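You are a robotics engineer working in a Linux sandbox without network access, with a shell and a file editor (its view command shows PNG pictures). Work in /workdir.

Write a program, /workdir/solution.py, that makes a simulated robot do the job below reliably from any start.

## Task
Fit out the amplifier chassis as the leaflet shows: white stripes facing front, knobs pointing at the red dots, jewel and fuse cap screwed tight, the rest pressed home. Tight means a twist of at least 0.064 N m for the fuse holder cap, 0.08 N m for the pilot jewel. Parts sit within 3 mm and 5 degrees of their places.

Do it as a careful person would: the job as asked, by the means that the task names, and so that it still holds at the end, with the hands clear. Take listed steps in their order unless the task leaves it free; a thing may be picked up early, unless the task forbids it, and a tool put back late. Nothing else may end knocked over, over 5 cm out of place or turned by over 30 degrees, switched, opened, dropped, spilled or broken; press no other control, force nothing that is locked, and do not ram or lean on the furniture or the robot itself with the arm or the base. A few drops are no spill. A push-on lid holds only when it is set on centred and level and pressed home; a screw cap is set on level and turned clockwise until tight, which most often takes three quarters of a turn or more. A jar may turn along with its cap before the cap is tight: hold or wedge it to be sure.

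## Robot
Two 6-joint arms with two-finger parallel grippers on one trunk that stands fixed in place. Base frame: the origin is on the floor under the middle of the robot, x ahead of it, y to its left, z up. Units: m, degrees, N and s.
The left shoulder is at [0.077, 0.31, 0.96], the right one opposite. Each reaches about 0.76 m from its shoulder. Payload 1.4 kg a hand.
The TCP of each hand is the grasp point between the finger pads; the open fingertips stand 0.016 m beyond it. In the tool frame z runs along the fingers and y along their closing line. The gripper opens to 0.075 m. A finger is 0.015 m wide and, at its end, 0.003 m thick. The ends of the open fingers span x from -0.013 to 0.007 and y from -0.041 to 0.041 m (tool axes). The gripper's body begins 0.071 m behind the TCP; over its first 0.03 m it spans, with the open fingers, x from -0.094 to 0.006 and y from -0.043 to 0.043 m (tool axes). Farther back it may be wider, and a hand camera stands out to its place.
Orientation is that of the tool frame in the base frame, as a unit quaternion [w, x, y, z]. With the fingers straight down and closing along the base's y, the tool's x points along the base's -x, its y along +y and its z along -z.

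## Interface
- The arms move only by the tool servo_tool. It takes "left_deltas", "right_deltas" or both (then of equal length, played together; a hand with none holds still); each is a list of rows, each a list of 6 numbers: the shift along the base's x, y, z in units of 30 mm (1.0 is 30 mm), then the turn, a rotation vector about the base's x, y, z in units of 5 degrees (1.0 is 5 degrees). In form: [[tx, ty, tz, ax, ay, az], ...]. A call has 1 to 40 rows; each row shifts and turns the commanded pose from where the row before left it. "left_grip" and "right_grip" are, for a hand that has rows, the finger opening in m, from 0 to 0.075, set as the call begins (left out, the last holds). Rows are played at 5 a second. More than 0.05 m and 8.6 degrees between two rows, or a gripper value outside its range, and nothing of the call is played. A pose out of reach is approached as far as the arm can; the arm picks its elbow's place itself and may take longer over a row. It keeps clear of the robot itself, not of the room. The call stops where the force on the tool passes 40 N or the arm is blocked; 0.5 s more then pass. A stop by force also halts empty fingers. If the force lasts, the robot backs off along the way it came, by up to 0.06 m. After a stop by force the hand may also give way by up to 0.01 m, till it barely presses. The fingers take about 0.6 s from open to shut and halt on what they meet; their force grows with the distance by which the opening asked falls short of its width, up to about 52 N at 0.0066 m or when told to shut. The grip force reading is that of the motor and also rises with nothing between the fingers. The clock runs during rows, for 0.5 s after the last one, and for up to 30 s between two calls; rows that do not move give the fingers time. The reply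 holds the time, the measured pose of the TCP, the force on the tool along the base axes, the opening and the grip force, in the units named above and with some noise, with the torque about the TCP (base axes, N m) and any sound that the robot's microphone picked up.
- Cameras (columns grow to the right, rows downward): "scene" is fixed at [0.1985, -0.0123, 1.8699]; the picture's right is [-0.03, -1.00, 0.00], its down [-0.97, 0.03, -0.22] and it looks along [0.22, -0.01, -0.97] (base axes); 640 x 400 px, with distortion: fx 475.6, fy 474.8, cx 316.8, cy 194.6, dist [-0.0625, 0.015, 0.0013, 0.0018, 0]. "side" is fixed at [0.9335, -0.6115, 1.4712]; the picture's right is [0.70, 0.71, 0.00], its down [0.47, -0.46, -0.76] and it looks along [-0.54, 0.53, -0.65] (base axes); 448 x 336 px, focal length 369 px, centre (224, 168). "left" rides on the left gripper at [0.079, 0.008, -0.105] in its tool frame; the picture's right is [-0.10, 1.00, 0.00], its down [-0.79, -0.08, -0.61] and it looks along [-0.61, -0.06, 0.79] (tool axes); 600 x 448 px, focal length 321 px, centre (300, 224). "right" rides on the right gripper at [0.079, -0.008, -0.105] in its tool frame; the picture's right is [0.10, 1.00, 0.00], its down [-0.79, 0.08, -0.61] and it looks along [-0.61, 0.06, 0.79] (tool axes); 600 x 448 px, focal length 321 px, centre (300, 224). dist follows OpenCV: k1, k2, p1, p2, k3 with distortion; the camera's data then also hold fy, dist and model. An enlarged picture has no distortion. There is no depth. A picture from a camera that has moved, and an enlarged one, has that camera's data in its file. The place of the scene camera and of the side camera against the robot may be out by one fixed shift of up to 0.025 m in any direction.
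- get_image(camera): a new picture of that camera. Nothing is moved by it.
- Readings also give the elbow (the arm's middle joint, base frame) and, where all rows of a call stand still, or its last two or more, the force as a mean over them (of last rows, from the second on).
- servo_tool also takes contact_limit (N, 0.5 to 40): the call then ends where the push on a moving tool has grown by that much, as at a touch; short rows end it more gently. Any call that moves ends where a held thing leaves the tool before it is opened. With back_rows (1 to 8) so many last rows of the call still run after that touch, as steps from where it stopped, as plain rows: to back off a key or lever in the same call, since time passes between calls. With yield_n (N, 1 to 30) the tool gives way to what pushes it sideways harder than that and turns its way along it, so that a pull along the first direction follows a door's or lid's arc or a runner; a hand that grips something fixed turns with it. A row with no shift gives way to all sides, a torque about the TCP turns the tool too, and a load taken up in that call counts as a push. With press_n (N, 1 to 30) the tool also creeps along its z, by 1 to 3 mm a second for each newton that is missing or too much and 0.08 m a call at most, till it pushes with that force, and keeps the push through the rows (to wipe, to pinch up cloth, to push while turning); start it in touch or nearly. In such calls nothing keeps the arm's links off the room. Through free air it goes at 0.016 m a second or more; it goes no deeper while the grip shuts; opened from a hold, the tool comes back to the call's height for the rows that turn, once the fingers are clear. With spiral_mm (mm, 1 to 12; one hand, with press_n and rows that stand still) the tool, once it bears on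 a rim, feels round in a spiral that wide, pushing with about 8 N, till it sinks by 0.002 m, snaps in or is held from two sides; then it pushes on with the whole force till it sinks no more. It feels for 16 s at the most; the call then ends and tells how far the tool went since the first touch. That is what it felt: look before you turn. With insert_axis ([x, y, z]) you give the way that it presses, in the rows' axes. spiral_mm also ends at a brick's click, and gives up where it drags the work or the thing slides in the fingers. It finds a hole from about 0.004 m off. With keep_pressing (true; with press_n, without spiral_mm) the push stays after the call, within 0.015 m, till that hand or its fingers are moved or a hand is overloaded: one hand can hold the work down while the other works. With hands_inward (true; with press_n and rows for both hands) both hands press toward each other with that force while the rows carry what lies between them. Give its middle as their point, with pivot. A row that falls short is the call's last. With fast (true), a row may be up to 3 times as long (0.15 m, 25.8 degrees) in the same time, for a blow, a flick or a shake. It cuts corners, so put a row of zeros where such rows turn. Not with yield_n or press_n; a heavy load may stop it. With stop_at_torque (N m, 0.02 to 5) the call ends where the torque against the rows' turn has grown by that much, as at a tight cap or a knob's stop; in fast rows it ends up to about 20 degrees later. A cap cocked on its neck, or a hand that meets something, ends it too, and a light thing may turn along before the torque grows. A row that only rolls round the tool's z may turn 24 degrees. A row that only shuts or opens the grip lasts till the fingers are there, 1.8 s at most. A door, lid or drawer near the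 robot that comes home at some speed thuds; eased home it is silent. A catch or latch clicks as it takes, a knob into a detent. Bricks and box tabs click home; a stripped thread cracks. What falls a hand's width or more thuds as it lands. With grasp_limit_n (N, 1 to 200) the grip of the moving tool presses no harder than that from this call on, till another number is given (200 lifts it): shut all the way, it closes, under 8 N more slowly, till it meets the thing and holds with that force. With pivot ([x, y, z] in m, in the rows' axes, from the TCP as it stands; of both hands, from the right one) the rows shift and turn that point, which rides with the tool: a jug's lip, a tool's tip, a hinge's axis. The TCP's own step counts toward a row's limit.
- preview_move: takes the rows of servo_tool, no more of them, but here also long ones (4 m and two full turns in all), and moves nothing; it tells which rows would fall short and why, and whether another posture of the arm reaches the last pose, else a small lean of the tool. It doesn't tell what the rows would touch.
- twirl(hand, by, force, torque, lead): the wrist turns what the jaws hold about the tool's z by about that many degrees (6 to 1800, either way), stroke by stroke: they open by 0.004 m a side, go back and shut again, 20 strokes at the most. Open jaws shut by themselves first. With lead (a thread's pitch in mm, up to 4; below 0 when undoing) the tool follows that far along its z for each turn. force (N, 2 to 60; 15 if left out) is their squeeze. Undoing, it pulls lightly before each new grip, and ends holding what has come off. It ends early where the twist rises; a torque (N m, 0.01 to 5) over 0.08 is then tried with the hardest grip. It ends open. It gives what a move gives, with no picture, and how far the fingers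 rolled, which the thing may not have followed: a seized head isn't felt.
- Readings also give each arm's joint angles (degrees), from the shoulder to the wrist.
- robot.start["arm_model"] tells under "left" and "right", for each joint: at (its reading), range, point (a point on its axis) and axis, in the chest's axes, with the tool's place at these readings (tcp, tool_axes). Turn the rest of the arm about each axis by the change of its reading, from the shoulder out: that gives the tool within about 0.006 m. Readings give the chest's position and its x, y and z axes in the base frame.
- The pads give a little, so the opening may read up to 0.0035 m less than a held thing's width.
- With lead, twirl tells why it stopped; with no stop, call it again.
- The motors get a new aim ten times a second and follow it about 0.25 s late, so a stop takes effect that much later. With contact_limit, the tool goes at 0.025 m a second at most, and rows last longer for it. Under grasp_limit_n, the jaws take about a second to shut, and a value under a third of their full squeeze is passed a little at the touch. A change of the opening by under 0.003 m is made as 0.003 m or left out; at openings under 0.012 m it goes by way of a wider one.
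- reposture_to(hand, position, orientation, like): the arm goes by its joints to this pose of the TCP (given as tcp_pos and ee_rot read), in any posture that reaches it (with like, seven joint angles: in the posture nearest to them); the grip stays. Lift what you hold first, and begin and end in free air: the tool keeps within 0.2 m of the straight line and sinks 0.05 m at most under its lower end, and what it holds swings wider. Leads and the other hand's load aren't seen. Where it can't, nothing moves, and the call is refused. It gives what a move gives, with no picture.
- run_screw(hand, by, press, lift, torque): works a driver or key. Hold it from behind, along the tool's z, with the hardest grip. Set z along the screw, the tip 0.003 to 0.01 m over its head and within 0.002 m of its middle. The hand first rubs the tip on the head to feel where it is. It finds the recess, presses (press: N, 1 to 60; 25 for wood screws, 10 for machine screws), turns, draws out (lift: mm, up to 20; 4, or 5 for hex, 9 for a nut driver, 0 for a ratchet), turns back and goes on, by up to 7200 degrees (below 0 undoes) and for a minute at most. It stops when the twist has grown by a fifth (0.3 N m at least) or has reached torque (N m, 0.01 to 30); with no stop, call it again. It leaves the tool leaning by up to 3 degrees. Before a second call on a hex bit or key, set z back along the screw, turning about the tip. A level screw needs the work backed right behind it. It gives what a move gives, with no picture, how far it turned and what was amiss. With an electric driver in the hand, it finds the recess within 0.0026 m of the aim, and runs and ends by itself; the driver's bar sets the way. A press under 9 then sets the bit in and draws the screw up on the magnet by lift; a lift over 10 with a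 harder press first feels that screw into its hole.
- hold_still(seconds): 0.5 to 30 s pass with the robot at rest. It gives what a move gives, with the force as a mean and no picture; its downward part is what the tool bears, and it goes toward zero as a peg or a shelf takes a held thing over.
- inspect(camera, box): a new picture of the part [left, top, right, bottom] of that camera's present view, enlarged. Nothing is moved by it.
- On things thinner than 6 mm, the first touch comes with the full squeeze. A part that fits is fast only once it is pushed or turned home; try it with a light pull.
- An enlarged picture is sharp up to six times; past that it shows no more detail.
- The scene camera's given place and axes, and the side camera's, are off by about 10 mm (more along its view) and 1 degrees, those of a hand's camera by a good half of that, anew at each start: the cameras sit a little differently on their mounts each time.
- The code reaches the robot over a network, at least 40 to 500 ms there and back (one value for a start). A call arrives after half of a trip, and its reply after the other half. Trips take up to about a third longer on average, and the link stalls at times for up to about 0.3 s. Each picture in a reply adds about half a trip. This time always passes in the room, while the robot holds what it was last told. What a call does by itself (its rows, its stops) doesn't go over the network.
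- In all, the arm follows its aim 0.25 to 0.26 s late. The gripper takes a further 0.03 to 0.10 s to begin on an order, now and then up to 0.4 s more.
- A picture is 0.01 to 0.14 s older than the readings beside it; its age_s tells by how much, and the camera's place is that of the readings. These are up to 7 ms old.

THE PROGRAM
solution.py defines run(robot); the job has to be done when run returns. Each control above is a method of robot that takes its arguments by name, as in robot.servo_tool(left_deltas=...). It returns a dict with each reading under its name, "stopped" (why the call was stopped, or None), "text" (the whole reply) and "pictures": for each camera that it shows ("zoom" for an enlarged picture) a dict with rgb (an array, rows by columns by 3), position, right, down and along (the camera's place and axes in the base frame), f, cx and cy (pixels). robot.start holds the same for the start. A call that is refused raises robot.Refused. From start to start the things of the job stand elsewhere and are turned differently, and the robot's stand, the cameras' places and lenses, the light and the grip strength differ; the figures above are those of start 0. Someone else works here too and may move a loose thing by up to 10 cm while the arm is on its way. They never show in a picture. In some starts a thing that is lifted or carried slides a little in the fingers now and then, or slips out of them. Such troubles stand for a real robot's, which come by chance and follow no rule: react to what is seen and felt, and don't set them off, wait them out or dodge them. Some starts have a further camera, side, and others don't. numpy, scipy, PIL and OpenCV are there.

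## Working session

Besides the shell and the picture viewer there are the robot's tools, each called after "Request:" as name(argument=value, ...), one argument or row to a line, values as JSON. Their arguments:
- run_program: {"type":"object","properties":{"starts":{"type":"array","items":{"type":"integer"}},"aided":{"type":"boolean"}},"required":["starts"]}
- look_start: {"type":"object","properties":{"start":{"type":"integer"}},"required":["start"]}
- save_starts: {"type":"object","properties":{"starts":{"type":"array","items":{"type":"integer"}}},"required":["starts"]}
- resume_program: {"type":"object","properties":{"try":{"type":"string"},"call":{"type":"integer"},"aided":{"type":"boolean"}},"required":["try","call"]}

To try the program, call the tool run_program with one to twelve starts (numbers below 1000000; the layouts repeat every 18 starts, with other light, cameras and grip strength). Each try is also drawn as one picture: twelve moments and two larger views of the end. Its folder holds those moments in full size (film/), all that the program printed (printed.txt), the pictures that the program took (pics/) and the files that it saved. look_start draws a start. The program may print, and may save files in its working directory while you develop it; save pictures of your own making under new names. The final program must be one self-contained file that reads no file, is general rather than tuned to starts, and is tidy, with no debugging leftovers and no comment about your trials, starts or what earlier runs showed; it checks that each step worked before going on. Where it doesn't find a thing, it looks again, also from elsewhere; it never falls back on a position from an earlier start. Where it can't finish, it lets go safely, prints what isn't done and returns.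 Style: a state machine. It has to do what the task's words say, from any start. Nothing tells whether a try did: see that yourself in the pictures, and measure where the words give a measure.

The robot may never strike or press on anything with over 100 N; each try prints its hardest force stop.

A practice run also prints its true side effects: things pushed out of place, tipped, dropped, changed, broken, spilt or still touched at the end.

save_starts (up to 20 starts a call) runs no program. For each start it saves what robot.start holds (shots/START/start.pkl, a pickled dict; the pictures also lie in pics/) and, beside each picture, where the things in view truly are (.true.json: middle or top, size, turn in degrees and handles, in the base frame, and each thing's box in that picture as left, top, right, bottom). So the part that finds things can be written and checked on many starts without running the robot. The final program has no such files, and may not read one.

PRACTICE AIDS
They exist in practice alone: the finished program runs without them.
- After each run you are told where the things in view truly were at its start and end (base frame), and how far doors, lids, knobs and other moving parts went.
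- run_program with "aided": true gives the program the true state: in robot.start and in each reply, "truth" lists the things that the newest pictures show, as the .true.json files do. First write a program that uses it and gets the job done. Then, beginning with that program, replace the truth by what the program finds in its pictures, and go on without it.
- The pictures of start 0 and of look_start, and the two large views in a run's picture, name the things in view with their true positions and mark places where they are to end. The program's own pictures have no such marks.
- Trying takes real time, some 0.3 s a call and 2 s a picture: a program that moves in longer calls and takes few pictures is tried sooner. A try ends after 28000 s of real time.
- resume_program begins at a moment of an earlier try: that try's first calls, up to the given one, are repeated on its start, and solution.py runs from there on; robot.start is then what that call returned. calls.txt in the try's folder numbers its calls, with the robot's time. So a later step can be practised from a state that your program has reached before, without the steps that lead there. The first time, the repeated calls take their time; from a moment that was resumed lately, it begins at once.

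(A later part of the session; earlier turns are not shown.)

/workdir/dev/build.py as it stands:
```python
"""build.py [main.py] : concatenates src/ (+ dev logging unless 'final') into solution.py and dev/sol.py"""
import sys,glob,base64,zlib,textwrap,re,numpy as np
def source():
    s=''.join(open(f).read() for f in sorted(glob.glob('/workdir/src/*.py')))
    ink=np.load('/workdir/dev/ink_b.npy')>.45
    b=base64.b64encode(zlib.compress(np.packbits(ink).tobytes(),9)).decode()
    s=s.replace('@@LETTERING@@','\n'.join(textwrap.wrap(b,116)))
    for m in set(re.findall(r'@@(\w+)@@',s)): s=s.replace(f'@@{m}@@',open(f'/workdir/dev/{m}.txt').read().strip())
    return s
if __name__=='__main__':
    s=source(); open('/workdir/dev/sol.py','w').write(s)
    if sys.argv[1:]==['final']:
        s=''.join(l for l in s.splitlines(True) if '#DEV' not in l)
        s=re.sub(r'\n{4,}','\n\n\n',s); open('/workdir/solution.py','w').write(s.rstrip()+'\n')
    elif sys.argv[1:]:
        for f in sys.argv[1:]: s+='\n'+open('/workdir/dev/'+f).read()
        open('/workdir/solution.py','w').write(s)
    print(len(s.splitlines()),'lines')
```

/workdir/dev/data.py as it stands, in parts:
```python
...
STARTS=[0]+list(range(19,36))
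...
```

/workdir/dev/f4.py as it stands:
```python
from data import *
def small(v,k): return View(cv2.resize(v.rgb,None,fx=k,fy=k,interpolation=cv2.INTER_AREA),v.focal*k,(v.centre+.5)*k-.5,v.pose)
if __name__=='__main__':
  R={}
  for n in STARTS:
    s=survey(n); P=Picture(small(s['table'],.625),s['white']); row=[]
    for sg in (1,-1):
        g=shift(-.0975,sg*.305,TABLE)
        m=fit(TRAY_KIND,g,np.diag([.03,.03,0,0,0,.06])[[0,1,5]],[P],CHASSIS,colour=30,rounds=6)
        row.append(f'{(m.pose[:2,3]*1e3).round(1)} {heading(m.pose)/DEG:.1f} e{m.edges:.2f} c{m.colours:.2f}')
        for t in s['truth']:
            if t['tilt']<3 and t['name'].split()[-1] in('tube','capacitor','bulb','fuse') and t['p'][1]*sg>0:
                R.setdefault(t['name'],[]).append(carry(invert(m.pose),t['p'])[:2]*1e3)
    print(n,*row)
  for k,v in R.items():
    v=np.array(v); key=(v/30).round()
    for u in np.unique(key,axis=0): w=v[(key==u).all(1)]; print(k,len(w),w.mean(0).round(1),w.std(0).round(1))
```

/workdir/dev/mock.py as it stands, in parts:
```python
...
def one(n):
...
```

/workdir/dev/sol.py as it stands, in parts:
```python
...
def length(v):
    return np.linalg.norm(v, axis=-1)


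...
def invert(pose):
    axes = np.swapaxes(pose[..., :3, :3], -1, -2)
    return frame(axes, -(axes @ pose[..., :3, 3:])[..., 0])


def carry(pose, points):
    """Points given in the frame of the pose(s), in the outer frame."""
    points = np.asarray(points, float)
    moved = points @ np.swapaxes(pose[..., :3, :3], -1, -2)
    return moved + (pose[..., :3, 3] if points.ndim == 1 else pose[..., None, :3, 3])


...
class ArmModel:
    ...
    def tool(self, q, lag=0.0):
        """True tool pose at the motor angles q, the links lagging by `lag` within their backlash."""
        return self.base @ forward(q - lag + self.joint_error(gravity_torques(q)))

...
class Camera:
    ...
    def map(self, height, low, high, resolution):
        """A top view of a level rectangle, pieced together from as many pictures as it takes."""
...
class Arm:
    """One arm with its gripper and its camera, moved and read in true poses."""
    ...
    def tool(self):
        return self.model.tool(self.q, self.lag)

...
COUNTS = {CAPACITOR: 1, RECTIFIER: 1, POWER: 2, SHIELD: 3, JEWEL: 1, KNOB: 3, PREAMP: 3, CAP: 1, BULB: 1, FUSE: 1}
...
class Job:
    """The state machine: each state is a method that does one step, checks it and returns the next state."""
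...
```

```bash
cd /workdir; cat src/30_room.py; cat src/58_hold.py
```

```text
# ---------------------------------------------------------------------------------------------
# What stands in the arms' way
# ---------------------------------------------------------------------------------------------

TABLE, TRAY = -58 * MM, -42 * MM


@dataclass
class Solid:
    """A box, widened all round its own z by a radius; a cylinder is such a box without width."""
    pose: np.ndarray
    half: np.ndarray
    radius: float = 0.0

    @classmethod
    def box(cls, low, high, pose=np.eye(4)):
        low, high = np.array(low) * MM, np.array(high) * MM
        return cls(pose @ shift(*(low + high) / 2), (high - low) / 2)

    @classmethod
    def cylinder(cls, pose, radius, foot, top):
        return cls(pose @ shift(z=(foot + top) / 2), np.array([0, 0, (top - foot) / 2]), radius)

    def moved(self, motion):
        return Solid(motion @ self.pose, self.half, self.radius)

    def distance(self, points):
        x, y, z = np.moveaxis(np.abs((points - self.pose[:3, 3]) @ self.pose[:3, :3]) - self.half, -1, 0)
        side = np.hypot(np.maximum(x, 0), np.maximum(y, 0)) + np.minimum(np.maximum(x, y), 0) - self.radius
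        return np.hypot(np.maximum(side, 0), np.maximum(z, 0)) + np.minimum(np.maximum(side, z), 0)

    def corners(self, margin=0.0):
        signs = np.array([(x, y, z) for x in (-1, 1) for y in (-1, 1) for z in (-1, 1)])
        rim = (self.radius + margin) * np.c_[np.cos(np.arange(12) * 30 * DEG), np.sin(np.arange(12) * 30 * DEG), np.zeros(12)]
        return carry(self.pose, ((signs * (self.half + (0, 0, margin)))[:, None] + rim).reshape(-1, 3))

    def top(self):
        return carry(self.pose, self.half * [(1, 1, 1), (1, -1, 1), (-1, -1, 1), (-1, 1, 1)])

    def bounds(self):
        axes = np.abs(self.pose[:3, :3])
        reach = axes @ self.half + self.radius * np.hypot(axes[:, 0], axes[:, 1])
        return self.pose[:3, 3] - reach, self.pose[:3, 3] + reach


def clearance(balls, solids, horizon=.02):
    """The least distance, up to the horizon, between each set of balls (x, y, z, radius) and the solids."""
    flat = balls.reshape(-1, 4)
    least = np.full(len(flat), float(horizon))
    if len(flat):
        low, high = (flat[:, :3] - flat[:, 3:] - horizon).T.copy(), (flat[:, :3] + flat[:, 3:] + horizon).T.copy()
        lowest, highest = low.min(1), high.max(1)
        for solid in solids:
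            start, end = solid.bounds()
            if (lowest < end).all() and (highest > start).all():
                near = np.flatnonzero((low[2] < end[2]) & (low[1] < end[1]) & (high[1] > start[1])
                                      & (low[0] < end[0]) & (high[0] > start[0]))
                least[near] = np.minimum(least[near], solid.distance(flat[near, :3]) - flat[near, 3])
    return least.reshape(balls.shape[:-1]).min(-1, initial=horizon)


def carry_balls(poses, balls):
    centres = carry(poses, balls[..., :3])
    return np.concatenate([centres, np.broadcast_to(balls[..., 3:], centres.shape[:-1] + (1,))], -1)


# Balls that fill a finger (y from its pad outwards) and the rest of the hand, in the tool's frame.
FINGER = MM * np.array([(x, radius, z, radius) for z, radius, row in [
    (14.5, 1.5, (5.5, 1, -3.5)), (11, 2, (5, -7)), (7, 2.5, (4.5, -3, -10)), (-1, 3.5, (3.5, -7, -17)),
    (-11, 5, (2, -12, -25)), (-23, 7, (0, -17, -34)), (-38, 11, (-4, -26, -48)), (-55, 14, (-7, -32, -57, -82)),
] for x in row])
KNUCKLES = MM * np.array([(x, y, -73, 19) for x in (-9, -34, -59, -83) for y in (-26, 0, 26)])
BODY = np.vstack([KNUCKLES, MM * np.array([
    (-44, 0, -105, 35), (-44, 0, -135, 35), (-44, 0, -166, 44), (5, 0, -122, 15), (30, 0, -125, 15),
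    (56, 0, -128, 15), (88, 0, -128, 26), (80, 0, -112, 21)])])
FINGERTIP = 16 * MM


def finger_balls(opening):
    finger = FINGER + np.multiply.outer(opening, [(0, .5, 0, 0)])
    return np.concatenate([finger, finger * (1, -1, 1, 1)], -2)


def arm_balls(base, q):
    """Balls along the upper arm, the forearm and the wrist."""
    _, upper, fore, pitch, *_ = link_frames(q)
    rows = [(upper, (.09, .18), .06), (fore, (0, .06, .12, .18), .055), (pitch, (0, .06), .05)]
    return np.concatenate([carry_balls(base @ link, np.array([(0, 0, z, radius) for z in heights]))
                           for link, heights, radius in rows], -2)


# The chassis: where its sockets are, how high they stand and how wide they are.
OCTAL_SOCKETS = [(60, 50), (60, -12), (60, -74), (-12, 125)]
NOVAL_SOCKETS = [(-2, 20), (-2, -43), (-2, -106)]
SHAFTS = [(-62, -12), (-62, -74), (-62, -136)]
PILOT, FUSE_HOLDER = (-62, 75), (-68, 150)
TABLE_TOP = Solid.box((-275, -700, -200), (250, 700, -58))
PLATE = Solid.box((-100, -180, -58), (100, 180, 0))
LEAFLET = Solid.box((0, -215, 0), (100, 215, 400), shift(.128, 0, TABLE) @ turn(1, 15 * DEG))
FITTINGS = [Solid.box((27, 93, 0), (97, 173, 62)), Solid.box((33, -174, 0), (91, -117, 50))] + [
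    Solid.cylinder(shift(x * MM, y * MM), radius * MM, 0, height * MM) for places, radius, height in [
        (OCTAL_SOCKETS, 17, 12.5), (NOVAL_SOCKETS, 11.2, 9), (SHAFTS, 4, 14), ([PILOT], 8, 10), ([FUSE_HOLDER], 7, 10),
    ] for x, y in places]
CHASSIS = [TABLE_TOP, PLATE, LEAFLET] + FITTINGS
# The beam that carries the arms, in the robot's frame, with the room that the robot keeps from it.
BEAM = Solid.box((-100, -430, 760), (180, 430, 875))


# ---------------------------------------------------------------------------------------------
# Handling a part
# ---------------------------------------------------------------------------------------------

STANDOFF = .05
LIFT = .035
HOVER = .021
SCREW_GRIP, SCREW_TORQUE = 30, .11
# A search for a hole: a spiral, wider along the arm, where its joints stick more, and the offsets for each attempt.
SPIRAL = MM * np.pad(np.linspace((2, 1), (5.5, 4.5), 30) * np.sin(np.arange(30)[:, None] * np.pi / 3 + (np.pi / 2, 0)), [(2, 2), (0, 0)])
OFFSETS = .45 * MM * np.sqrt(np.arange(18))[:, None] * np.sin(np.arange(18)[:, None] * 2.4 + (np.pi / 2, 0))
OFFSETS = OFFSETS.reshape(3, 6, 2).swapaxes(0, 1)


@dataclass
class Hold:
    """An arm and the pose of its tool in the frame of a part, which is that wide between the fingers."""
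    arm: Arm
    part: Part
    tool: np.ndarray
    width: float
    slack: np.ndarray = 0.0

    @property
    def pose(self):
        """Where the part is while the arm holds it so."""
        return self.arm.tool @ invert(self.tool)

    @property
    def load(self):
        return carry_balls(invert(self.tool), self.part.kind.balls)

    @property
    def slant(self):
        """The angle between the fingers and the part's axis."""
        return np.arccos(np.clip(-self.tool[2, 2], -1, 1))

    @property
    def loaded(self):
        """Whether the fingers are shut on anything."""
        return self.arm.opening == 0 and self.arm.width > min(self.width / 3, 4 * MM)

    @property
    def gripping(self):
        """Whether they are shut on something of the right width."""
        return self.loaded and -4 * MM < self.arm.width - self.width < 3 * MM

    def centre(self):
        """Takes the part to lie midway between the fingers."""
        inner = invert(self.tool)
        axis, middle = inner[:3, 2], carry(inner, (POINTER_MIDDLE * (self.part.kind is KNOB), 0, 0))
        self.tool = invert(advance(inner, np.r_[0, -middle[1], 0, np.cross(axis, unit(axis * (1, 0, 1)))]))

    def angles(self, poses):
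        """The motor angles that hold the part at these poses."""
        return self.arm.model.motor_angles(poses @ self.tool)

    def opening(self, pose, solids):
        """The opening that leaves the fingers as much room from the part at a pose as from what is round it."""
        margins = np.array([12, 10, 8, 6, 4.5, 3]) * MM
        room = clearance(carry_balls(pose @ self.tool, finger_balls(self.width + margins)), solids)
        return min(self.width + margins[np.argmax(np.minimum(room, margins / 2))], .075)

    def close_in(self, pose, force=200):
        """Brings the open fingers round the part at a pose and shuts them."""
        tool = pose @ self.tool
        self.part.failures.append(tool)
        if self.part.kind is FUSE and not upright(pose):
            tool = shift(z=-2.5 * MM) @ tool  # so thin a part is taken with the fingertips on the ground
        self.arm.approach(tool, tool[:3, 2], (.036, .023, .011, 0))
        if self.arm.settle(tool) < 4 * MM:
            self.arm.grip(0, force)
        trace(f"  grip {self.arm.width / MM:.1f} of {self.width / MM:.1f} off", (gap(tool, self.arm.tool) / np.repeat([MM, DEG], 3)).round(1))  #DEV
        if not self.gripping:
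            raise Trouble("the fingers missed the part")
        self.part.failures.pop()

    def lift(self, height):
        """Raises the hand; tells whether the part came along."""
        start = self.arm.tool
        self.arm.glide(shift(z=height) @ start)
        return self.arm.tool[2, 3] > start[2, 3] + 8 * MM and self.loaded

    def let_go(self, solids):
        if self.arm.opening == 0:
            self.width = max(self.width, self.arm.width + MM)
        self.arm.grip(max(self.opening(self.pose, solids), self.arm.opening))
        self.arm.glide(self.arm.tool @ shift(z=-STANDOFF), .09)

    def bear(self, poses, forces, **options):
        """Leads the part through poses while it bears with these forces on whatever it meets."""
        rows = zip(self.angles(poses), np.broadcast_to(forces, (len(poses), 3)), poses[:, :3, 3])
        aims = [q + self.slack + self.arm.give(q, force, point) for q, force, point in rows]
        self.arm.play(self.arm.steps_through(aims), **options)

    def axes(self, pose):
        """Level directions at a pose: away from the arm's base, and across that."""
        out = unit((pose - self.arm.model.base)[:3, 3] * (1, 1, 0))
        return out, np.cross(UP, out)

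    def feel(self, rim, offsets):
        """Rubs the part lightly on the rim of a hole, in a spiral round each offset in turn, till it drops."""
        self.slack = self.arm.approach(rim @ self.tool, -UP, (.013, .007, .0035))
        for offset in offsets:
            places = (offset + SPIRAL) @ np.array(self.axes(rim))
            self.bear(shift(*places.T) @ rim, np.outer(np.minimum(np.arange(len(places)) * .75, 1.5), -UP))
            off = gap(rim, self.pose)
            trace("    rubbed", (offset / MM).round(1), (off[:3] / MM).round(1))  #DEV
            if off[2] < -2.5 * MM or length(off[:2]) > 4 * MM:
                break

    def sink(self, seat):
        """Wriggles the part down toward its seat, bearing harder where it sticks."""
        across = self.axes(seat)[1]
        for force in (1.5, 4, 8):
            last = np.inf
            while MM < (height := self.pose[2, 3] - seat[2, 3]) < last - .5 * MM:
                last, step = height, np.clip(height / 6, MM, 3 * MM)
                places = (self.pose[:3, 3] + seat[:3, 3] + UP * height) / 2 - np.outer([1, 2, 3], UP * step)
                self.bear(frame(seat[:3, :3], places), np.outer([.4, -.4, 0], across) - UP * force)
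                trace(f"    sink {force} N", (self.pose[:3, 3] - seat[:3, 3] * (1, 1, 0)).round(4) / MM)  #DEV

    def swing(self, pose, start, end, force=0.0, **options):
        """Turns the hand about the axis of the part at a pose, from one angle to another, bearing down on it."""
        turns = np.linspace(start, end, int(abs(end - start) / (8 * DEG)) + 2)[1:]
        self.bear(pose @ turn(2, turns), -UP * force, **options)

    def twist(self, angle):
        """Turns the part in its socket by just that angle."""
        pose, start, end = self.part.pose, 0, angle
        for _ in range(3):
            if abs(end - start) > .6 * DEG:
                self.swing(pose, start, end, 1)
                start, end = end, end + wrap(heading(pose) + angle - heading(self.pose))
                trace(f"    twist left {(end - start) / DEG:.1f}")  #DEV
        self.part.pose = pose @ turn(2, angle)

    def resists(self, pose, stroke):
        """Turns the part on till its twist rises; tells whether it did so at once."""
        try:
            self.swing(pose, 0, stroke, 2, stop_at_torque=SCREW_TORQUE)
        except Stopped as stop:
            trace(f"    stopped at {wrap(heading(self.pose) - heading(pose)) / DEG:.0f}", stop)  #DEV
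            return "torque" in str(stop) and abs(wrap(heading(self.pose) - heading(pose))) < 25 * DEG
        return False

    def press(self, forces=(16, 21, 26, 31, 36, 41)):
        """Pushes the part down, harder each time; tells whether it snapped in."""
        q, foot, snaps = self.arm.q, self.pose[:3, 3], self.arm.snaps
        for force in forces:
            try:
                self.arm.shove(q, force, foot)
            except Stopped as stop:  #DEV
                trace("    stopped", stop)  #DEV
                break  #DEV
            except Stopped:
                break
            trace(f"    pressed z {self.pose[2, 3] / MM:.1f}")  #DEV
            if self.arm.snaps > snaps:
                break
        return self.arm.snaps > snaps

    def stays_put(self):
        """Whether the part stands a light pull; it is set back down in any case."""
        pose, self.slack = self.pose, 0.0
        self.bear(np.array([pose] * 3), UP * 4)
        rise = self.pose[2, 3] - pose[2, 3]
        self.bear(np.array([pose] * 3), -UP * 2)
        trace(f"    pull rise {rise / MM:.1f}")  #DEV
        return rise < 3 * MM and self.gripping
```

```bash
cd /workdir; cat dev/mock.py | cut -c1-200; cat src/60_plan.py
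```

```text
"kinematic dry run of the job: no vision, perfect arm"
from data import *
import sol, traceback, collections
from multiprocessing import Pool
from scipy.spatial.transform import Rotation as Rot
cv2.setNumThreads(1)
from f4 import small
sol.STIFFNESS=sol.STIFFNESS*30
BN=pickle.load(open('bench.pkl','rb')); S0=pickle.load(open('/workdir/shots/0/start.pkl','rb'))
class Mock:
    class Refused(Exception): pass
    def __init__(s):
        s.start=S0; s.n=0; s.t=0; s.w={k:.075 for k in SIDES}; s.aim={}; s.turned=0
        for k in SIDES:
            w,*v=S0[k+'_ee_rot']; s.aim[k]=frame(Rot.from_quat([*v,w]).as_matrix(),S0[k+'_tcp_pos'])
    def reply(s,text='',stopped=None):
        s.n+=1; r=dict(text=text,stopped=stopped,t=s.t)
        for k in SIDES:
            x=Rot.from_matrix(s.aim[k][:3,:3]).as_quat(); r[k+'_ee_rot']=[x[3],*x[:3]]; r[k+'_tcp_pos']=s.aim[k][:3,3]; r[k+'_grip_width']=s.w[k]; r[k+'_joint angles']=[0]*7; r[k+'_wrist_torque']=[0,0
        return r
    def servo_tool(s,**o):
        stop=None
        for k in SIDES:
            if k+'_deltas' in o:
                rows=np.array(o[k+'_deltas'])*Arm.ROW; m=3 if o.get('fast') else 1
                assert len(rows)<=40 and length(rows[:,:3]).max()<.05*m and length(rows[:,3:]).max()<8.6*DEG*m
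                for r in rows: s.aim[k]=advance(s.aim[k],r)
                s.t+=.2*len(rows)+.7
                q=inverse(invert(shift(.06,.3*SIDES[k],.96))@s.aim[k])
                if joint_room(q)<-1*DEG and not o.get('fast'): sol.trace('!! limit',k,(q/DEG).round())
                if k+'_grip' in o: s.w[k]=o[k+'_grip'] or (s.job.hold.width-.001 if s.job.hold else 0); s.t+=.5
                if 'stop_at_torque' in o:
                    stop='torque'
                    for r in rows[::-1]: s.aim[k]=advance(s.aim[k],-r)
        return s.reply('heard: snap' if o.get('fast') else '',stop)
    def reposture_to(s,**o): return s.reply()
    def inspect(s,camera,box):
        s.t+=.2; p=dict(S0['pictures'][camera])
        if camera in SIDES:
            a=s.job.arms[list(SIDES).index(camera)]; T=s.aim[camera]@a.model.nominal_mount
            p.update(position=T[:3,3],right=T[:3,0],down=T[:3,1],along=T[:3,2])
        r=s.reply(); r['pictures']=dict(zoom=p); return r
def one(n):
    sol.print=lambda *a:None
    s=survey(n); R=Mock(); J=R.job=Job(R); B=J.bench; log=[]; sol.trace=lambda *a:log.append(' '.join(map(str,a))); rng=np.random.default_rng(n)
    true=shift(-.585,-s['yc'],-.797)
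    J.scene.pose=true@J.scene.whole.pose; J.scene.register=lambda L:True; J.scene.map=lambda *a:s['table']
    for c in (J.scene,*[a.camera for a in J.arms]): c.whites=[s['white']]
    J.lettering.refine=lambda v,*a:(v.pose,np.eye(6)*1e-8,30); J.lettering.locate=J.lettering.refine; J.lettering.drift=lambda v:None
    B.trays=BN[n]['trays']; B.parts=[Part(KINDS[k],p) for k,p in BN[n]['parts']]; B.find_clutter(Picture(small(s['table'],.625),s['white']))
    B.find_trays=B.find_clutter=lambda p:None; mem={}
    def update(p):
        for part in B.loose():
            if part.pose is None and part in mem: part.moved(mem.pop(part))
    B.update=update
    pd=sol.plan_drag
    def drag(arms,g,part,b):
        r=pd(arms,g,part,b)
        if r: mem[part]=shift(*r[2]*.92)@part.pose
        return r
    sol.plan_drag=drag
    good=lambda p:Match(p,1,.5,.5,1)
    sol.fit=lambda kind,g,*a,**k:good(g); B.refit=lambda part,pics:good(part.pose); B.search=lambda *a:None
    seen={}
    def st(kind,pose,*a):
        if J.socket not in seen: seen[J.socket]=1; a=rng.uniform(-3.1,3.1); return wrap(a-heading(pose)) if abs(a)<1.2 else None
        seen[J.socket]+=1; return 0 if seen[J.socket]>2 else rng.uniform(-1,1)
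    sol.stripe_turn=st; sol.wrong_way_round=lambda *a:False
    t0=time.process_time()
    try: J.run()
    except Exception: log.append('!!'+traceback.format_exc()[-500:])
    sol.plan_drag=pd
    T=collections.Counter(); last=None
    for l in log:
        if l.startswith('=='):
            t=float(l.split('t=')[1])
            if last: T[last[0]]+=t-last[1]
            last=l.split()[1],t
    out=[]; cur=''
    for l in log:
        if l.startswith('=='): cur=l
        if VERB: out.append(l)
        elif l.startswith('!!'): out.append(f'   {cur} {l}')
    return out[:4000 if VERB else 3]+[f'{n} done {sum(s.done for s in B.sockets)} t={R.t:.0f} calls {R.n} cpu {time.process_time()-t0:.0f} '+' '.join(f'{k}:{v:.0f}' for k,v in T.items())]
VERB='-v' in sys.argv
if __name__=='__main__':
    for o in Pool(2).map(one,[int(a) for a in sys.argv[1:] if a!='-v'] or STARTS,1): print('\n'.join(o))
# ---------------------------------------------------------------------------------------------
# Choosing how to take a part. Costs are rough risks: about 1 for a tight spot, 2 for a put-down.
# ---------------------------------------------------------------------------------------------

PUT_DOWN = 2.0


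def spun(pose, step):
    """The pose, turned about its own z in steps all the way round."""
    return pose[..., None, :, :] @ turn(2, np.arange(0, 360, step) * DEG)


def rate(arm, tools, widths, solids, rise=0.0):
    """The cost of bringing the tool to each pose, with its fingers round these widths, and of then raising it."""
    shape, widths = tools.shape[:-2], np.broadcast_to(widths, tools.shape[:-2]).ravel()
    tools = tools.reshape(-1, 4, 4)
    able, room = np.flatnonzero(tools[:, 2, 2] < -.15), np.full(len(tools), np.pi)
    for before, after in [(shift(z=rise), np.eye(4)), (np.eye(4), shift(z=-STANDOFF)), (np.eye(4), np.eye(4))]:
        q = arm.model.motor_angles(before @ tools[able] @ after, exact=False)
        room[able] = np.minimum(room[able], joint_room(q))
        able, q = able[room[able] > 3 * DEG], q[room[able] > 3 * DEG]
    body = np.concatenate([carry_balls(tools[able], BODY), arm_balls(arm.model.base, q)[:, -2:]], 1)
    backed = carry_balls(tools[able] @ shift(z=-STANDOFF), BODY)
    body = np.minimum(clearance(body, [*solids, arm.beam]), clearance(backed, [arm.beam]))
    able, body = able[body > 3 * MM], body[body > 3 * MM]
    narrow, wide = (clearance(carry_balls(tools[able], finger_balls(widths[able] + margin)), solids, 6 * MM)
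                    for margin in (3 * MM, 10 * MM))
    costs = np.full(len(tools), np.inf)
    costs[able] = np.where(narrow > -.5 * MM, (4 * DEG / room[able]) ** 2 + np.exp(1 - body / (4 * MM))
                           + 1.2 * np.exp(-np.abs(narrow) / (1.5 * MM)) + np.clip(.2 - wide / (6 * MM), 0, .8), np.inf)
    return costs.reshape(shape)


@dataclass
class Grasps:
    """Ways to hold a part: poses of the tool in the part's frame, the widths between the fingers and their costs."""
    tools: np.ndarray
    widths: np.ndarray
    costs: np.ndarray

    @classmethod
    def of(cls, kind):
        rows, depths = [], [(15 * MM, 0), (10 * MM, .1), (6 * MM, .4), (3 * MM, 1.2)]
        holds = [(shift(z=height), width, 0) for height, width in kind.holds]
        if kind is KNOB:
            holds += [(shift(POINTER_MIDDLE, 0, z * MM) @ turn(2, 90 * DEG), POINTER_LENGTH, .8) for z in (9, 12, 15)]
            holds += [(place @ turn(2, np.pi), *rest) for place, *rest in holds]
        for depth, cost in depths + [(1.5 * MM, 1.5), (0, 1.8)] * (kind is FUSE):
            for roll in turn(2, [0, np.pi]):
                reach = roll @ shift(z=depth - FINGERTIP)
                for slant in np.r_[0:70:7, 70:171 if kind is KNOB else 131:10] * DEG:
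                    rows += [(place @ turn(1, np.pi - slant) @ reach, width, cost + more) for place, width, more in holds]
                if kind in (PREAMP, SHIELD):
                    by_its_ends = frame([[0, 0, 1], [1, 0, 0], [0, 1, 0]], (0, 0, kind.length / 2))
                    rows.append((by_its_ends @ reach, kind.length, cost + .4))
        tools, widths, costs = map(np.array, zip(*rows))
        fits = clearance(carry_balls(tools, finger_balls(widths + MM)), kind.bulk) > -.2 * MM
        fits &= clearance(carry_balls(tools, BODY), kind.bulk) > 4 * MM
        return cls(tools[fits], widths[fits], costs[fits])

    def rate(self, arm, poses, solids, rise=0.0):
        """The cost of each grasp (columns) on a part at each pose (rows)."""
        tools = poses[:, None] @ self.tools
        return rate(arm, tools, self.widths, solids, rise) + self.costs + 4 * tools[..., 2, 1] ** 2

    def failure_costs(self, poses, failures):
        """What it costs that a grasp is much like the tool poses that have failed."""
        offs = [invert(failed) @ poses[:, None] @ self.tools for failed in failures]
        return sum(3 * np.exp(-(length(off[..., :3, 3]) / .015) ** 2 - 6 * (2 - np.abs(off[..., 1, 1]) - off[..., 2, 2]))
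                   for off in offs)

    def slant_costs(self, scale):
        """What it costs that the fingers don't point along the part, as they should to push it."""
        slants = np.arccos(np.clip(-self.tools[:, 2, 2], -1, 1))
        return np.where(slants < 88 * DEG, (slants / scale) ** 2, np.inf)


def put_downs(kind, solids):
    """Poses in front of the chassis in which a part can be put down, and which of them are alike."""
    spots = shift(*np.array([(x, y, TABLE) for x in (-.21, -.175) for y in np.arange(-.15, .16, .05)]).T)
    tilts = turn(0, [KNOB_TILT, -KNOB_TILT]) if kind is KNOB else turn(1, [90 * DEG])
    poses = (spun(spots, 30)[:, :, None] @ tilts @ shift(z=-kind.length / 2)).reshape(-1, 4, 4)
    poses, groups = lowered(kind, poses, []), np.arange(len(poses))
    if kind in (*SMALL, SHIELD):
        standing = spun(spots, 20).reshape(-1, 4, 4)
        alike = np.arange(len(standing)) // (1 if kind is KNOB else 18)
        poses, groups = np.concatenate([poses, standing]), np.r_[groups, len(groups) + alike]
    free = clearance(carry_balls(poses, kind.balls), [solid for solid in solids if solid is not TABLE_TOP]) > .015
    return poses[free], groups[free]


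def rate_seats(arm, grasps, socket, solids, step=10):
    """The poses in which a part can go into the socket, and their cost with each grasp."""
    seats = spun(socket.pose(socket.free), step)
    costs = grasps.rate(arm, seats, solids, socket.rim - socket.free + .02) + grasps.slant_costs(75 * DEG)
    return seats, costs + np.abs(heading(seats))[:, None] * (1.5 if socket.kind is KNOB else 0)


def rate_picks(arm, grasps, part, bench):
    """The turns of a resting part about its axis that make no difference, and the cost of each grasp at them."""
    spins = np.eye(4)[None]
    if part.kind is not KNOB:
        spins = spun(turn(2, np.arctan2(-part.pose[2, 1], -part.pose[2, 0])), 10)
    poses = part.pose @ spins
    return spins, grasps.rate(arm, poses, bench.solids(part), LIFT) + grasps.failure_costs(poses, part.failures)


def plan_carry(arms, grasps, parts, socket, bench):
    """How to take one of the parts, the pose to carry it to, and whether that is in the socket.

    Where no one grasp is good at both ends, the pose is a put-down from which the rest is easier.
    """
    solids = bench.solids()
    picks = [[rate_picks(arm, grasps, part, bench) for arm in arms] for part in parts]
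    starts = np.array([[costs for _, costs in row] for row in picks])
    seats = [rate_seats(arm, grasps, socket, solids) for arm in arms]
    targets, table = seats[0][0], np.array([costs for _, costs in seats])
    goals = len(targets)
    if (starts.min(2) + table.min(1)).min() > PUT_DOWN + 1:
        stations, groups = put_downs(socket.kind, solids)
        costs = np.array([grasps.rate(arm, stations, solids, LIFT) for arm in arms])
        targets, direct = np.concatenate([targets, stations]), table
        for _ in range(2):
            onward = np.full(groups.max(initial=0) + 1, np.inf)
            np.minimum.at(onward, groups, (costs + table.min(1)[:, None]).min((0, 2)))
            table = np.concatenate([direct, costs + onward[groups, None] + PUT_DOWN], 1)
    totals = starts + table.min(1)[:, None]
    if not np.isfinite(totals.min()):
        return None
    which, side, spin, grasp = np.unravel_index(np.argmin(totals), totals.shape)
    target, spin = np.argmin(table[side, :, grasp]), picks[which][side][0][spin]
    trace("plan", socket.kind.name, (socket.kind.middle(parts[which].pose) / MM).round(), arms[side].side, "slant", round(np.degrees(np.arccos(-grasps.tools[grasp, 2, 2]))), "tool", (grasps.tools[grasp, :3, 3] / MM).round(), f"roll {(parts[which].pose @ spin @ grasps.tools[grasp])[2, 1]:.2f} start {starts[which, side, :, grasp].min():.2f} total {totals.min():.2f}", "direct" if target < goals else f"via {(socket.kind.middle(targets[target]) / MM).round()} {targets[target, :3, 2].round(1)}")  #DEV
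    hold = Hold(arms[side], parts[which], spin @ grasps.tools[grasp], grasps.widths[grasp])
    return hold, targets[target] @ invert(spin), target < goals


def plan_release(hold, socket, solids):
    """The best pose in the socket for a part as it is held, if any; without a socket, the best put-down."""
    spin = np.eye(4) if hold.part.kind is KNOB else turn(2, np.arctan2(hold.tool[1, 2], hold.tool[0, 2]))
    grasp = Grasps((invert(spin) @ hold.tool)[None], np.array([hold.width]), np.zeros(1))
    if socket:
        poses, costs = rate_seats(hold.arm, grasp, socket, solids, 2)
        costs += 3 * np.abs(heading(poses @ invert(hold.pose @ spin)))[:, None]
    else:
        poses = put_downs(hold.part.kind, solids)[0]
        costs = grasp.rate(hold.arm, poses, solids, LIFT)
    return poses[np.argmin(costs)] @ invert(spin) if np.isfinite(costs).any() else None


def plan_stroke(arms, grasps, part, angle, bench):
    """How to hold a part in its socket to press it and turn it by an angle, and how much of that one stroke does."""
    step, options = 5, []
    poses, solids = spun(part.pose, step), bench.solids(part)
    for arm in arms:
        costs = grasps.rate(arm, poses, solids) + grasps.slant_costs(50 * DEG)
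        worst = costs + grasps.failure_costs(poses, part.failures)
        if part.kind is KNOB:
            worst[1:] = np.inf
        for count in range(1 + min(int(np.ceil(abs(angle) / DEG / step)), 36)):
            worst = np.maximum(worst, np.roll(costs, -int(np.sign(angle)) * count, 0))
            spin, grasp = np.unravel_index(np.argmin(worst), worst.shape)
            done = min(count * step * DEG, abs(angle))
            if np.isfinite(worst.min()) and (done or not angle):
                hold = Hold(arm, part, turn(2, spin * step * DEG) @ grasps.tools[grasp], grasps.widths[grasp])
                strokes = min(abs(angle), 2 * np.pi) / done if done else 0
                options.append((worst.min() + 1.2 * strokes, hold, np.sign(angle) * done))
    if not options:
        raise Trouble("no way to take hold of it in its socket")
    return min(options, key=lambda option: option[0])[1:]


def plan_drag(arms, grasps, part, bench):
    """An arm, the pose of its shut fingers behind a lying part, and the shift that takes that to a better place."""
    kind, solids, options = part.kind, bench.solids(part), []
    leans = (spun(np.eye(4), 15)[:, None] @ turn(1, np.pi - np.arange(0, 50, 8) * DEG)).reshape(-1, 4, 4)
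    for axis in unit(part.pose[:3, 2] * (1, 1, 0)) * np.array([[1], [-1]]):
        tips = np.array([kind.middle(part.pose) - axis * (kind.length / 2 + behind) + np.cross(UP, axis) * aside + UP * above
                         for behind in np.arange(8, 27, 6) * MM for aside in np.array([-.6, -.3, 0, .3, .6]) * kind.radius
                         for above in np.array([-.2, .25]) * kind.radius])
        tools = (shift(*tips.T)[:, None] @ leans @ shift(z=-FINGERTIP)).reshape(-1, 4, 4)
        starts = np.array([rate(arm, tools, 0, bench.solids()) for arm in arms])
        tools, starts = tools[np.isfinite(starts).any(0)], starts[:, np.isfinite(starts).any(0)]
        for way in carry(turn(2, np.array([0, -6, 6]) * DEG), axis) if len(tools) else ():
            costs = starts + 3 * length(way - axis)
            for distance in np.arange(.025, .13, .025):
                pose, pull = shift(*way * distance) @ part.pose, way * (distance + .008)
                if clearance(carry_balls(pose, kind.balls * (1, 1, 1, .6)), solids) < 0 or kind.middle(pose)[0] < -.22:
                    break
                costs = np.maximum(costs, [rate(arm, shift(*pull) @ tools, 0, solids) for arm in arms])
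                side, best = np.unravel_index(np.argmin(costs), costs.shape)
                if np.isfinite(costs.min()):
                    afterwards = min(grasps.rate(arm, spun(pose, 10), solids, LIFT).min() for arm in arms)
                    afterwards = min(afterwards, 10 + 30 * kind.middle(pose)[0])
                    options.append((costs.min() + afterwards + 3 * distance, arms[side], tools[best], pull))
    trace("drag", *[f"{option[0]:.1f}@{(option[3] / MM).round()}" for option in options])  #DEV
    return min(options, key=lambda option: option[0])[1:] if options else None
```

```bash
cd /workdir; cat src/00_head.py | sed -n 1,120p; sed -n 1,75p src/10_kin.py
```

```text
"""Fit out the amplifier chassis in the order of the leaflet.

All poses are 4 x 4 matrices in the frame of the chassis: origin in the middle of its top plate,
x to the back, y to the left, z up. The lettering on the plate ties every camera, and through the
hand cameras both arms, to that frame. Lengths are in metres and angles in radians.
"""
import base64
import zlib
from contextlib import suppress
from dataclasses import dataclass, field
from itertools import islice

import cv2
import numpy as np
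from scipy.optimize import least_squares

MM = 1e-3
DEG = np.pi / 180
UP = np.array([0.0, 0.0, 1.0])
SIDES = {"left": 1, "right": -1}


class Trouble(Exception):
    """A step did not work out; the state machine looks again and goes on from what it sees."""


class Stopped(Trouble):
    """The robot cut a move short."""


def trace(*args):  #DEV
    pass  #DEV


def record(*args, **more):  #DEV
    pass  #DEV


# ---------------------------------------------------------------------------------------------
# Rigid motions
# ---------------------------------------------------------------------------------------------

def unit(v):
    return v / np.maximum(np.linalg.norm(v, axis=-1, keepdims=True), 1e-12)


def wrap(angle):
    return (angle + np.pi) % (2 * np.pi) - np.pi


def length(v):
    return np.linalg.norm(v, axis=-1)


def rotation(vector):
    vector = np.asarray(vector, float)
    angle = length(vector)[..., None, None]
    skew = np.cross(np.eye(3), unit(vector)[..., None, :])
    return np.eye(3) + np.sin(angle) * skew + (1 - np.cos(angle)) * skew @ skew


def rotation_vector(matrix):
    skew = np.array([matrix[2, 1] - matrix[1, 2], matrix[0, 2] - matrix[2, 0], matrix[1, 0] - matrix[0, 1]]) / 2
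    sine = np.linalg.norm(skew)
    return skew * np.arctan2(sine, (np.trace(matrix[:3, :3]) - 1) / 2) / max(sine, 1e-12)


def frame(axes=np.eye(3), origin=(0, 0, 0)):
    """Pose(s) from axes (as columns) and origin."""
    axes, origin = np.asarray(axes, float), np.asarray(origin, float)
    pose = np.zeros(np.broadcast_shapes(axes.shape[:-2], origin.shape[:-1]) + (4, 4))
    pose[..., :3, :3], pose[..., :3, 3], pose[..., 3, 3] = axes, origin, 1
    return pose


def turn(axis, angle):
    """Pose(s) of a turn about the axis with that index."""
    angle = np.asarray(angle, float)
    pose = np.tile(np.eye(4), angle.shape + (1, 1))
    i, j = (axis + 1) % 3, (axis + 2) % 3
    pose[..., i, i] = pose[..., j, j] = np.cos(angle)
    pose[..., j, i], pose[..., i, j] = np.sin(angle), -np.sin(angle)
    return pose


def shift(x=0.0, y=0.0, z=0.0):
    return frame(origin=np.stack(np.broadcast_arrays(x, y, z), -1))


def nudge(six):
    """Pose from a shift and a rotation vector."""
    return frame(rotation(six[3:]), six[:3])


def invert(pose):
    axes = np.swapaxes(pose[..., :3, :3], -1, -2)
    return frame(axes, -(axes @ pose[..., :3, 3:])[..., 0])


def carry(pose, points):
    """Points given in the frame of the pose(s), in the outer frame."""
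    points = np.asarray(points, float)
    moved = points @ np.swapaxes(pose[..., :3, :3], -1, -2)
    return moved + (pose[..., :3, 3] if points.ndim == 1 else pose[..., None, :3, 3])


def gap(start, end):
    """Shift and rotation vector, both in the outer axes, that lead from one pose to another."""
    return np.r_[end[:3, 3] - start[:3, 3], rotation_vector(end[:3, :3] @ start[:3, :3].T)]


def advance(pose, six):
    """The pose after a shift and a turn about its own origin, both in the outer axes."""
    return frame(rotation(six[..., 3:]) @ pose[..., :3, :3], pose[..., :3, 3] + six[..., :3])


def heading(pose):
    return np.arctan2(pose[..., 1, 0], pose[..., 0, 0])


# ---------------------------------------------------------------------------------------------
# Kinematics of one arm, from the point where its first axis is level with the shoulder
# ---------------------------------------------------------------------------------------------

SHOULDER, UPPER_ARM, WRIST, PALM, TCP_OFFSET = 0.02, 0.264, 0.074, 0.1663, 0.044
FOREARM, FOREARM_CRANK = np.hypot(0.245, 0.06), np.arctan2(0.06, 0.245)
# Joints: swivel, shoulder, elbow (0 = stretched), wrist pitch, wrist yaw, roll.
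JOINT_LOW = np.array([-110, -40, 0, -88, -88, -118]) * DEG
JOINT_HIGH = np.array([110, 118, 161, 88, 88, 118]) * DEG
STIFFNESS = np.array([80, 80, 80, 10, 10, 10])
MOST_GIVE = np.array([10, 11, 10, 11, 11, 11]) * DEG


def link_frames(q):
    """Frames of the six links and of the tool for joint angles q."""
    swivel = turn(2, q[..., 0])
    upper = swivel @ shift(x=SHOULDER) @ turn(1, q[..., 1])
    fore = upper @ shift(z=UPPER_ARM) @ turn(1, q[..., 2])
    pitch = fore @ shift(z=FOREARM) @ turn(1, q[..., 3] + FOREARM_CRANK)
    yaw = pitch @ shift(z=WRIST) @ turn(0, -q[..., 4])
    roll = yaw @ turn(2, q[..., 5])
    return swivel, upper, fore, pitch, yaw, roll, roll @ shift(TCP_OFFSET, 0, PALM)


def forward(q):
    return link_frames(q)[-1]


def inverse(tool):
    """Joint angles (elbow up) for tool poses; the elbow angle is below 0 where they are too far."""
    x, z = tool[..., :3, 0], tool[..., :3, 2]
    centre = tool[..., :3, 3] - PALM * z - TCP_OFFSET * x
    swivel = np.arctan2(centre[..., 1], centre[..., 0])
    out = np.stack([np.cos(swivel), np.sin(swivel), 0 * swivel], -1)
    dip = np.arctan2(-z[..., 2], (z * out).sum(-1))
    yaw = np.arcsin(np.clip(out[..., 0] * z[..., 1] - out[..., 1] * z[..., 0], -1, 1))
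    reach = np.hypot(centre[..., 0], centre[..., 1]) - WRIST * np.cos(dip) - SHOULDER
    height = centre[..., 2] + WRIST * np.sin(dip)
    cosine = (reach ** 2 + height ** 2 - UPPER_ARM ** 2 - FOREARM ** 2) / (2 * UPPER_ARM * FOREARM)
    elbow = np.where(cosine > 1, 1 - cosine, np.arccos(np.clip(cosine, -1, 1)))
    shoulder = np.arctan2(reach, height) - np.arctan2(FOREARM * np.sin(elbow), UPPER_ARM + FOREARM * np.cos(elbow))
    pitch = wrap(dip + np.pi / 2 - shoulder - elbow - FOREARM_CRANK)
    level = -out * np.sin(dip)[..., None] - UP * np.cos(dip)[..., None]
    roll = np.arctan2((np.cross(level, x) * z).sum(-1), (level * x).sum(-1))
    return np.stack([swivel, shoulder, elbow, pitch, yaw, roll], -1)


def jacobian(q):
    """The tool's shift and turn (rows) for a turn of each joint (columns)."""
    *links, tool = link_frames(q)
    axes = [links[0][..., :3, 2], *[link[..., :3, 1] for link in links[1:4]], -links[4][..., :3, 0], links[5][..., :3, 2]]
    return np.stack([np.concatenate([np.cross(axis, (tool - link)[..., :3, 3]), axis], -1)
                     for axis, link in zip(axes, links)], -1)


def joint_room(q):
    """The least angle between the joints and their limits; a nearly stretched elbow counts as one."""
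    room = np.minimum(q - JOINT_LOW, JOINT_HIGH - q)
    room[..., 2] = np.minimum((q[..., 2] - 8 * DEG) / 2, room[..., 2])
    room[..., 4] -= 8 * DEG
    return room.min(-1)


def gravity_torques(q):
    """Rough torque of the links' weight on each joint, in N m."""
    links = link_frames(q)
    weights = [(1, 13.0, (0, 0, 0.13)), (2, 10.0, (0, 0, 0.125)), (3, 4.4, (0, 0, 0.037)),
               (4, 4.0, (0, 0, 0.02)), (5, 6.4, (0.004, 0, 0.07))]
    axes = [links[0][..., :3, 2], *[link[..., :3, 1] for link in links[1:4]], -links[4][..., :3, 0], links[5][..., :3, 2]]
    torques = np.zeros(q.shape)
    for link, weight, centre in weights:
        at = carry(links[link], centre)
        for joint in range(1, link + 1):
            lever = at - links[joint][..., :3, 3]
            torques[..., joint] += weight * (lever[..., 0] * axes[joint][..., 1] - lever[..., 1] * axes[joint][..., 0])
```

```bash
cd /workdir; python3 dev/build.py log.py; cd dev; cat > ch.py <<'E'
"heights of carry paths in the mock"
from mock import *
import mock
F=Arm.follow
def one2(n):
    rows=[]; jobs=[]
    I=Job.__init__
    def init(s,r): I(s,r); jobs.append(s)
    Job.__init__=init
    def follow(s,w,**o):
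        J=jobs[-1]
        if J.hold and J.hold.arm is s and J.hold.part.pose is None:
            a=np.array([s.q,*w]); q=np.concatenate([np.linspace(x,y,12) for x,y in zip(a,a[1:])])
            P=s.model.tool(q)@invert(J.hold.tool); m=carry(P,(0,0,J.hold.part.kind.length/2))
            if length(m[0]-m[-1])>.03:
                rows.append((J.hold.part.kind.name,m[0,2],m[-1,2],m[:,2].max(),m[:,0].max(),m[:,0].min(),length(np.diff(m,axis=0)).sum(),length(m[0]-m[-1])))
        return F(s,w,**o)
    Arm.follow=follow
    o=one(n); Arm.follow=F; Job.__init__=I
    return o,rows
if __name__=='__main__':
    A=[]
    for o,rows in Pool(2).map(one2,[int(a) for a in sys.argv[1:]] or STARTS,1):
        print('\n'.join(l[:150] for l in o)); A+=rows
    for k in COUNTS:
        r=np.array([x[1:] for x in A if x[0]==k.name])*1000
        print(f'{k.name:16s} n{len(r):3d} ends {r[:,:2].mean(0).round()} top med {np.median(r[:,2]):.0f} max {r[:,2].max():.0f}  xmax {r[:,3].max():.0f} xmin {r[:,4].min():.0f} path {r[:,5].mean():.0f} chord {r[:,6].mean():.0f}')
E
export OMP_NUM_THREADS=1 OPENBLAS_NUM_THREADS=1; time python3 ch.py 0 19 20 21 22 23 24 25 2>&1 | tail -22
```

```text
2490 lines
0 done 17 t=1853 calls 972 cpu 50 calibrate:73 survey:128 choose:3 pick:265 put_down:54 seat:724 inspect:57 fasten:314 tick_off:0 screw:225
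19 done 17 t=1843 calls 959 cpu 51 calibrate:74 survey:141 choose:4 pick:263 put_down:52 seat:726 inspect:52 fasten:292 tick_off:0 screw:229
20 done 17 t=1831 calls 965 cpu 57 calibrate:75 survey:140 choose:3 pick:261 seat:720 inspect:48 fasten:293 tick_off:0 put_down:48 screw:233
21 done 17 t=1894 calls 987 cpu 63 calibrate:73 survey:164 choose:2 pick:300 put_down:70 seat:720 inspect:58 fasten:251 tick_off:0 drag:19 screw:227
22 done 17 t=1811 calls 946 cpu 48 calibrate:73 survey:131 choose:4 pick:253 seat:716 inspect:56 fasten:306 tick_off:0 put_down:37 screw:225
23 done 17 t=1819 calls 946 cpu 54 calibrate:73 survey:145 choose:3 pick:263 seat:721 inspect:56 fasten:275 tick_off:0 put_down:48 screw:225
24 done 17 t=1831 calls 948 cpu 51 calibrate:78 survey:141 choose:6 pick:280 put_down:66 seat:721 inspect:51 fasten:255 tick_off:0 screw:222
25 done 17 t=1790 calls 922 cpu 48 calibrate:73 survey:132 choose:4 pick:253 put_down:40 seat:718 inspect:54 fasten:279 tick_off:0 screw:227
can capacitor    n  8 ends [23. 74.] top med 107 max 108  xmax -12 xmin -102 path 287 chord 242
rectifier tube   n 13 ends [ 5. 52.] top med 198 max 254  xmax 68 xmin -211 path 573 chord 362
power tube       n 23 ends [ 6. 52.] top med 231 max 312  xmax 110 xmin -210 path 599 chord 332
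tube shield      n 40 ends [-5. 61.] top med 143 max 308  xmax 113 xmin -239 path 505 chord 327
pilot jewel      n  8 ends [ 7. 47.] top med 147 max 165  xmax -34 xmin -201 path 587 chord 443
pointer knob     n 24 ends [ 2. 44.] top med 94 max 173  xmax -13 xmin -107 path 327 chord 237
preamp tube      n 29 ends [-9. 46.] top med 132 max 251  xmax 108 xmin -264 path 609 chord 411
fuse holder cap  n  8 ends [ 3. 41.] top med 78 max 158  xmax -53 xmin -200 path 552 chord 432
pilot bulb       n  8 ends [-3. 44.] top med 162 max 221  xmax -27 xmin -135 path 595 chord 409
mains fuse       n  8 ends [-2. 47.] top med 119 max 165  xmax -37 xmin -139 path 532 chord 403
real	3m43.795s
user	6m45.700s
sys	0m21.169s
```

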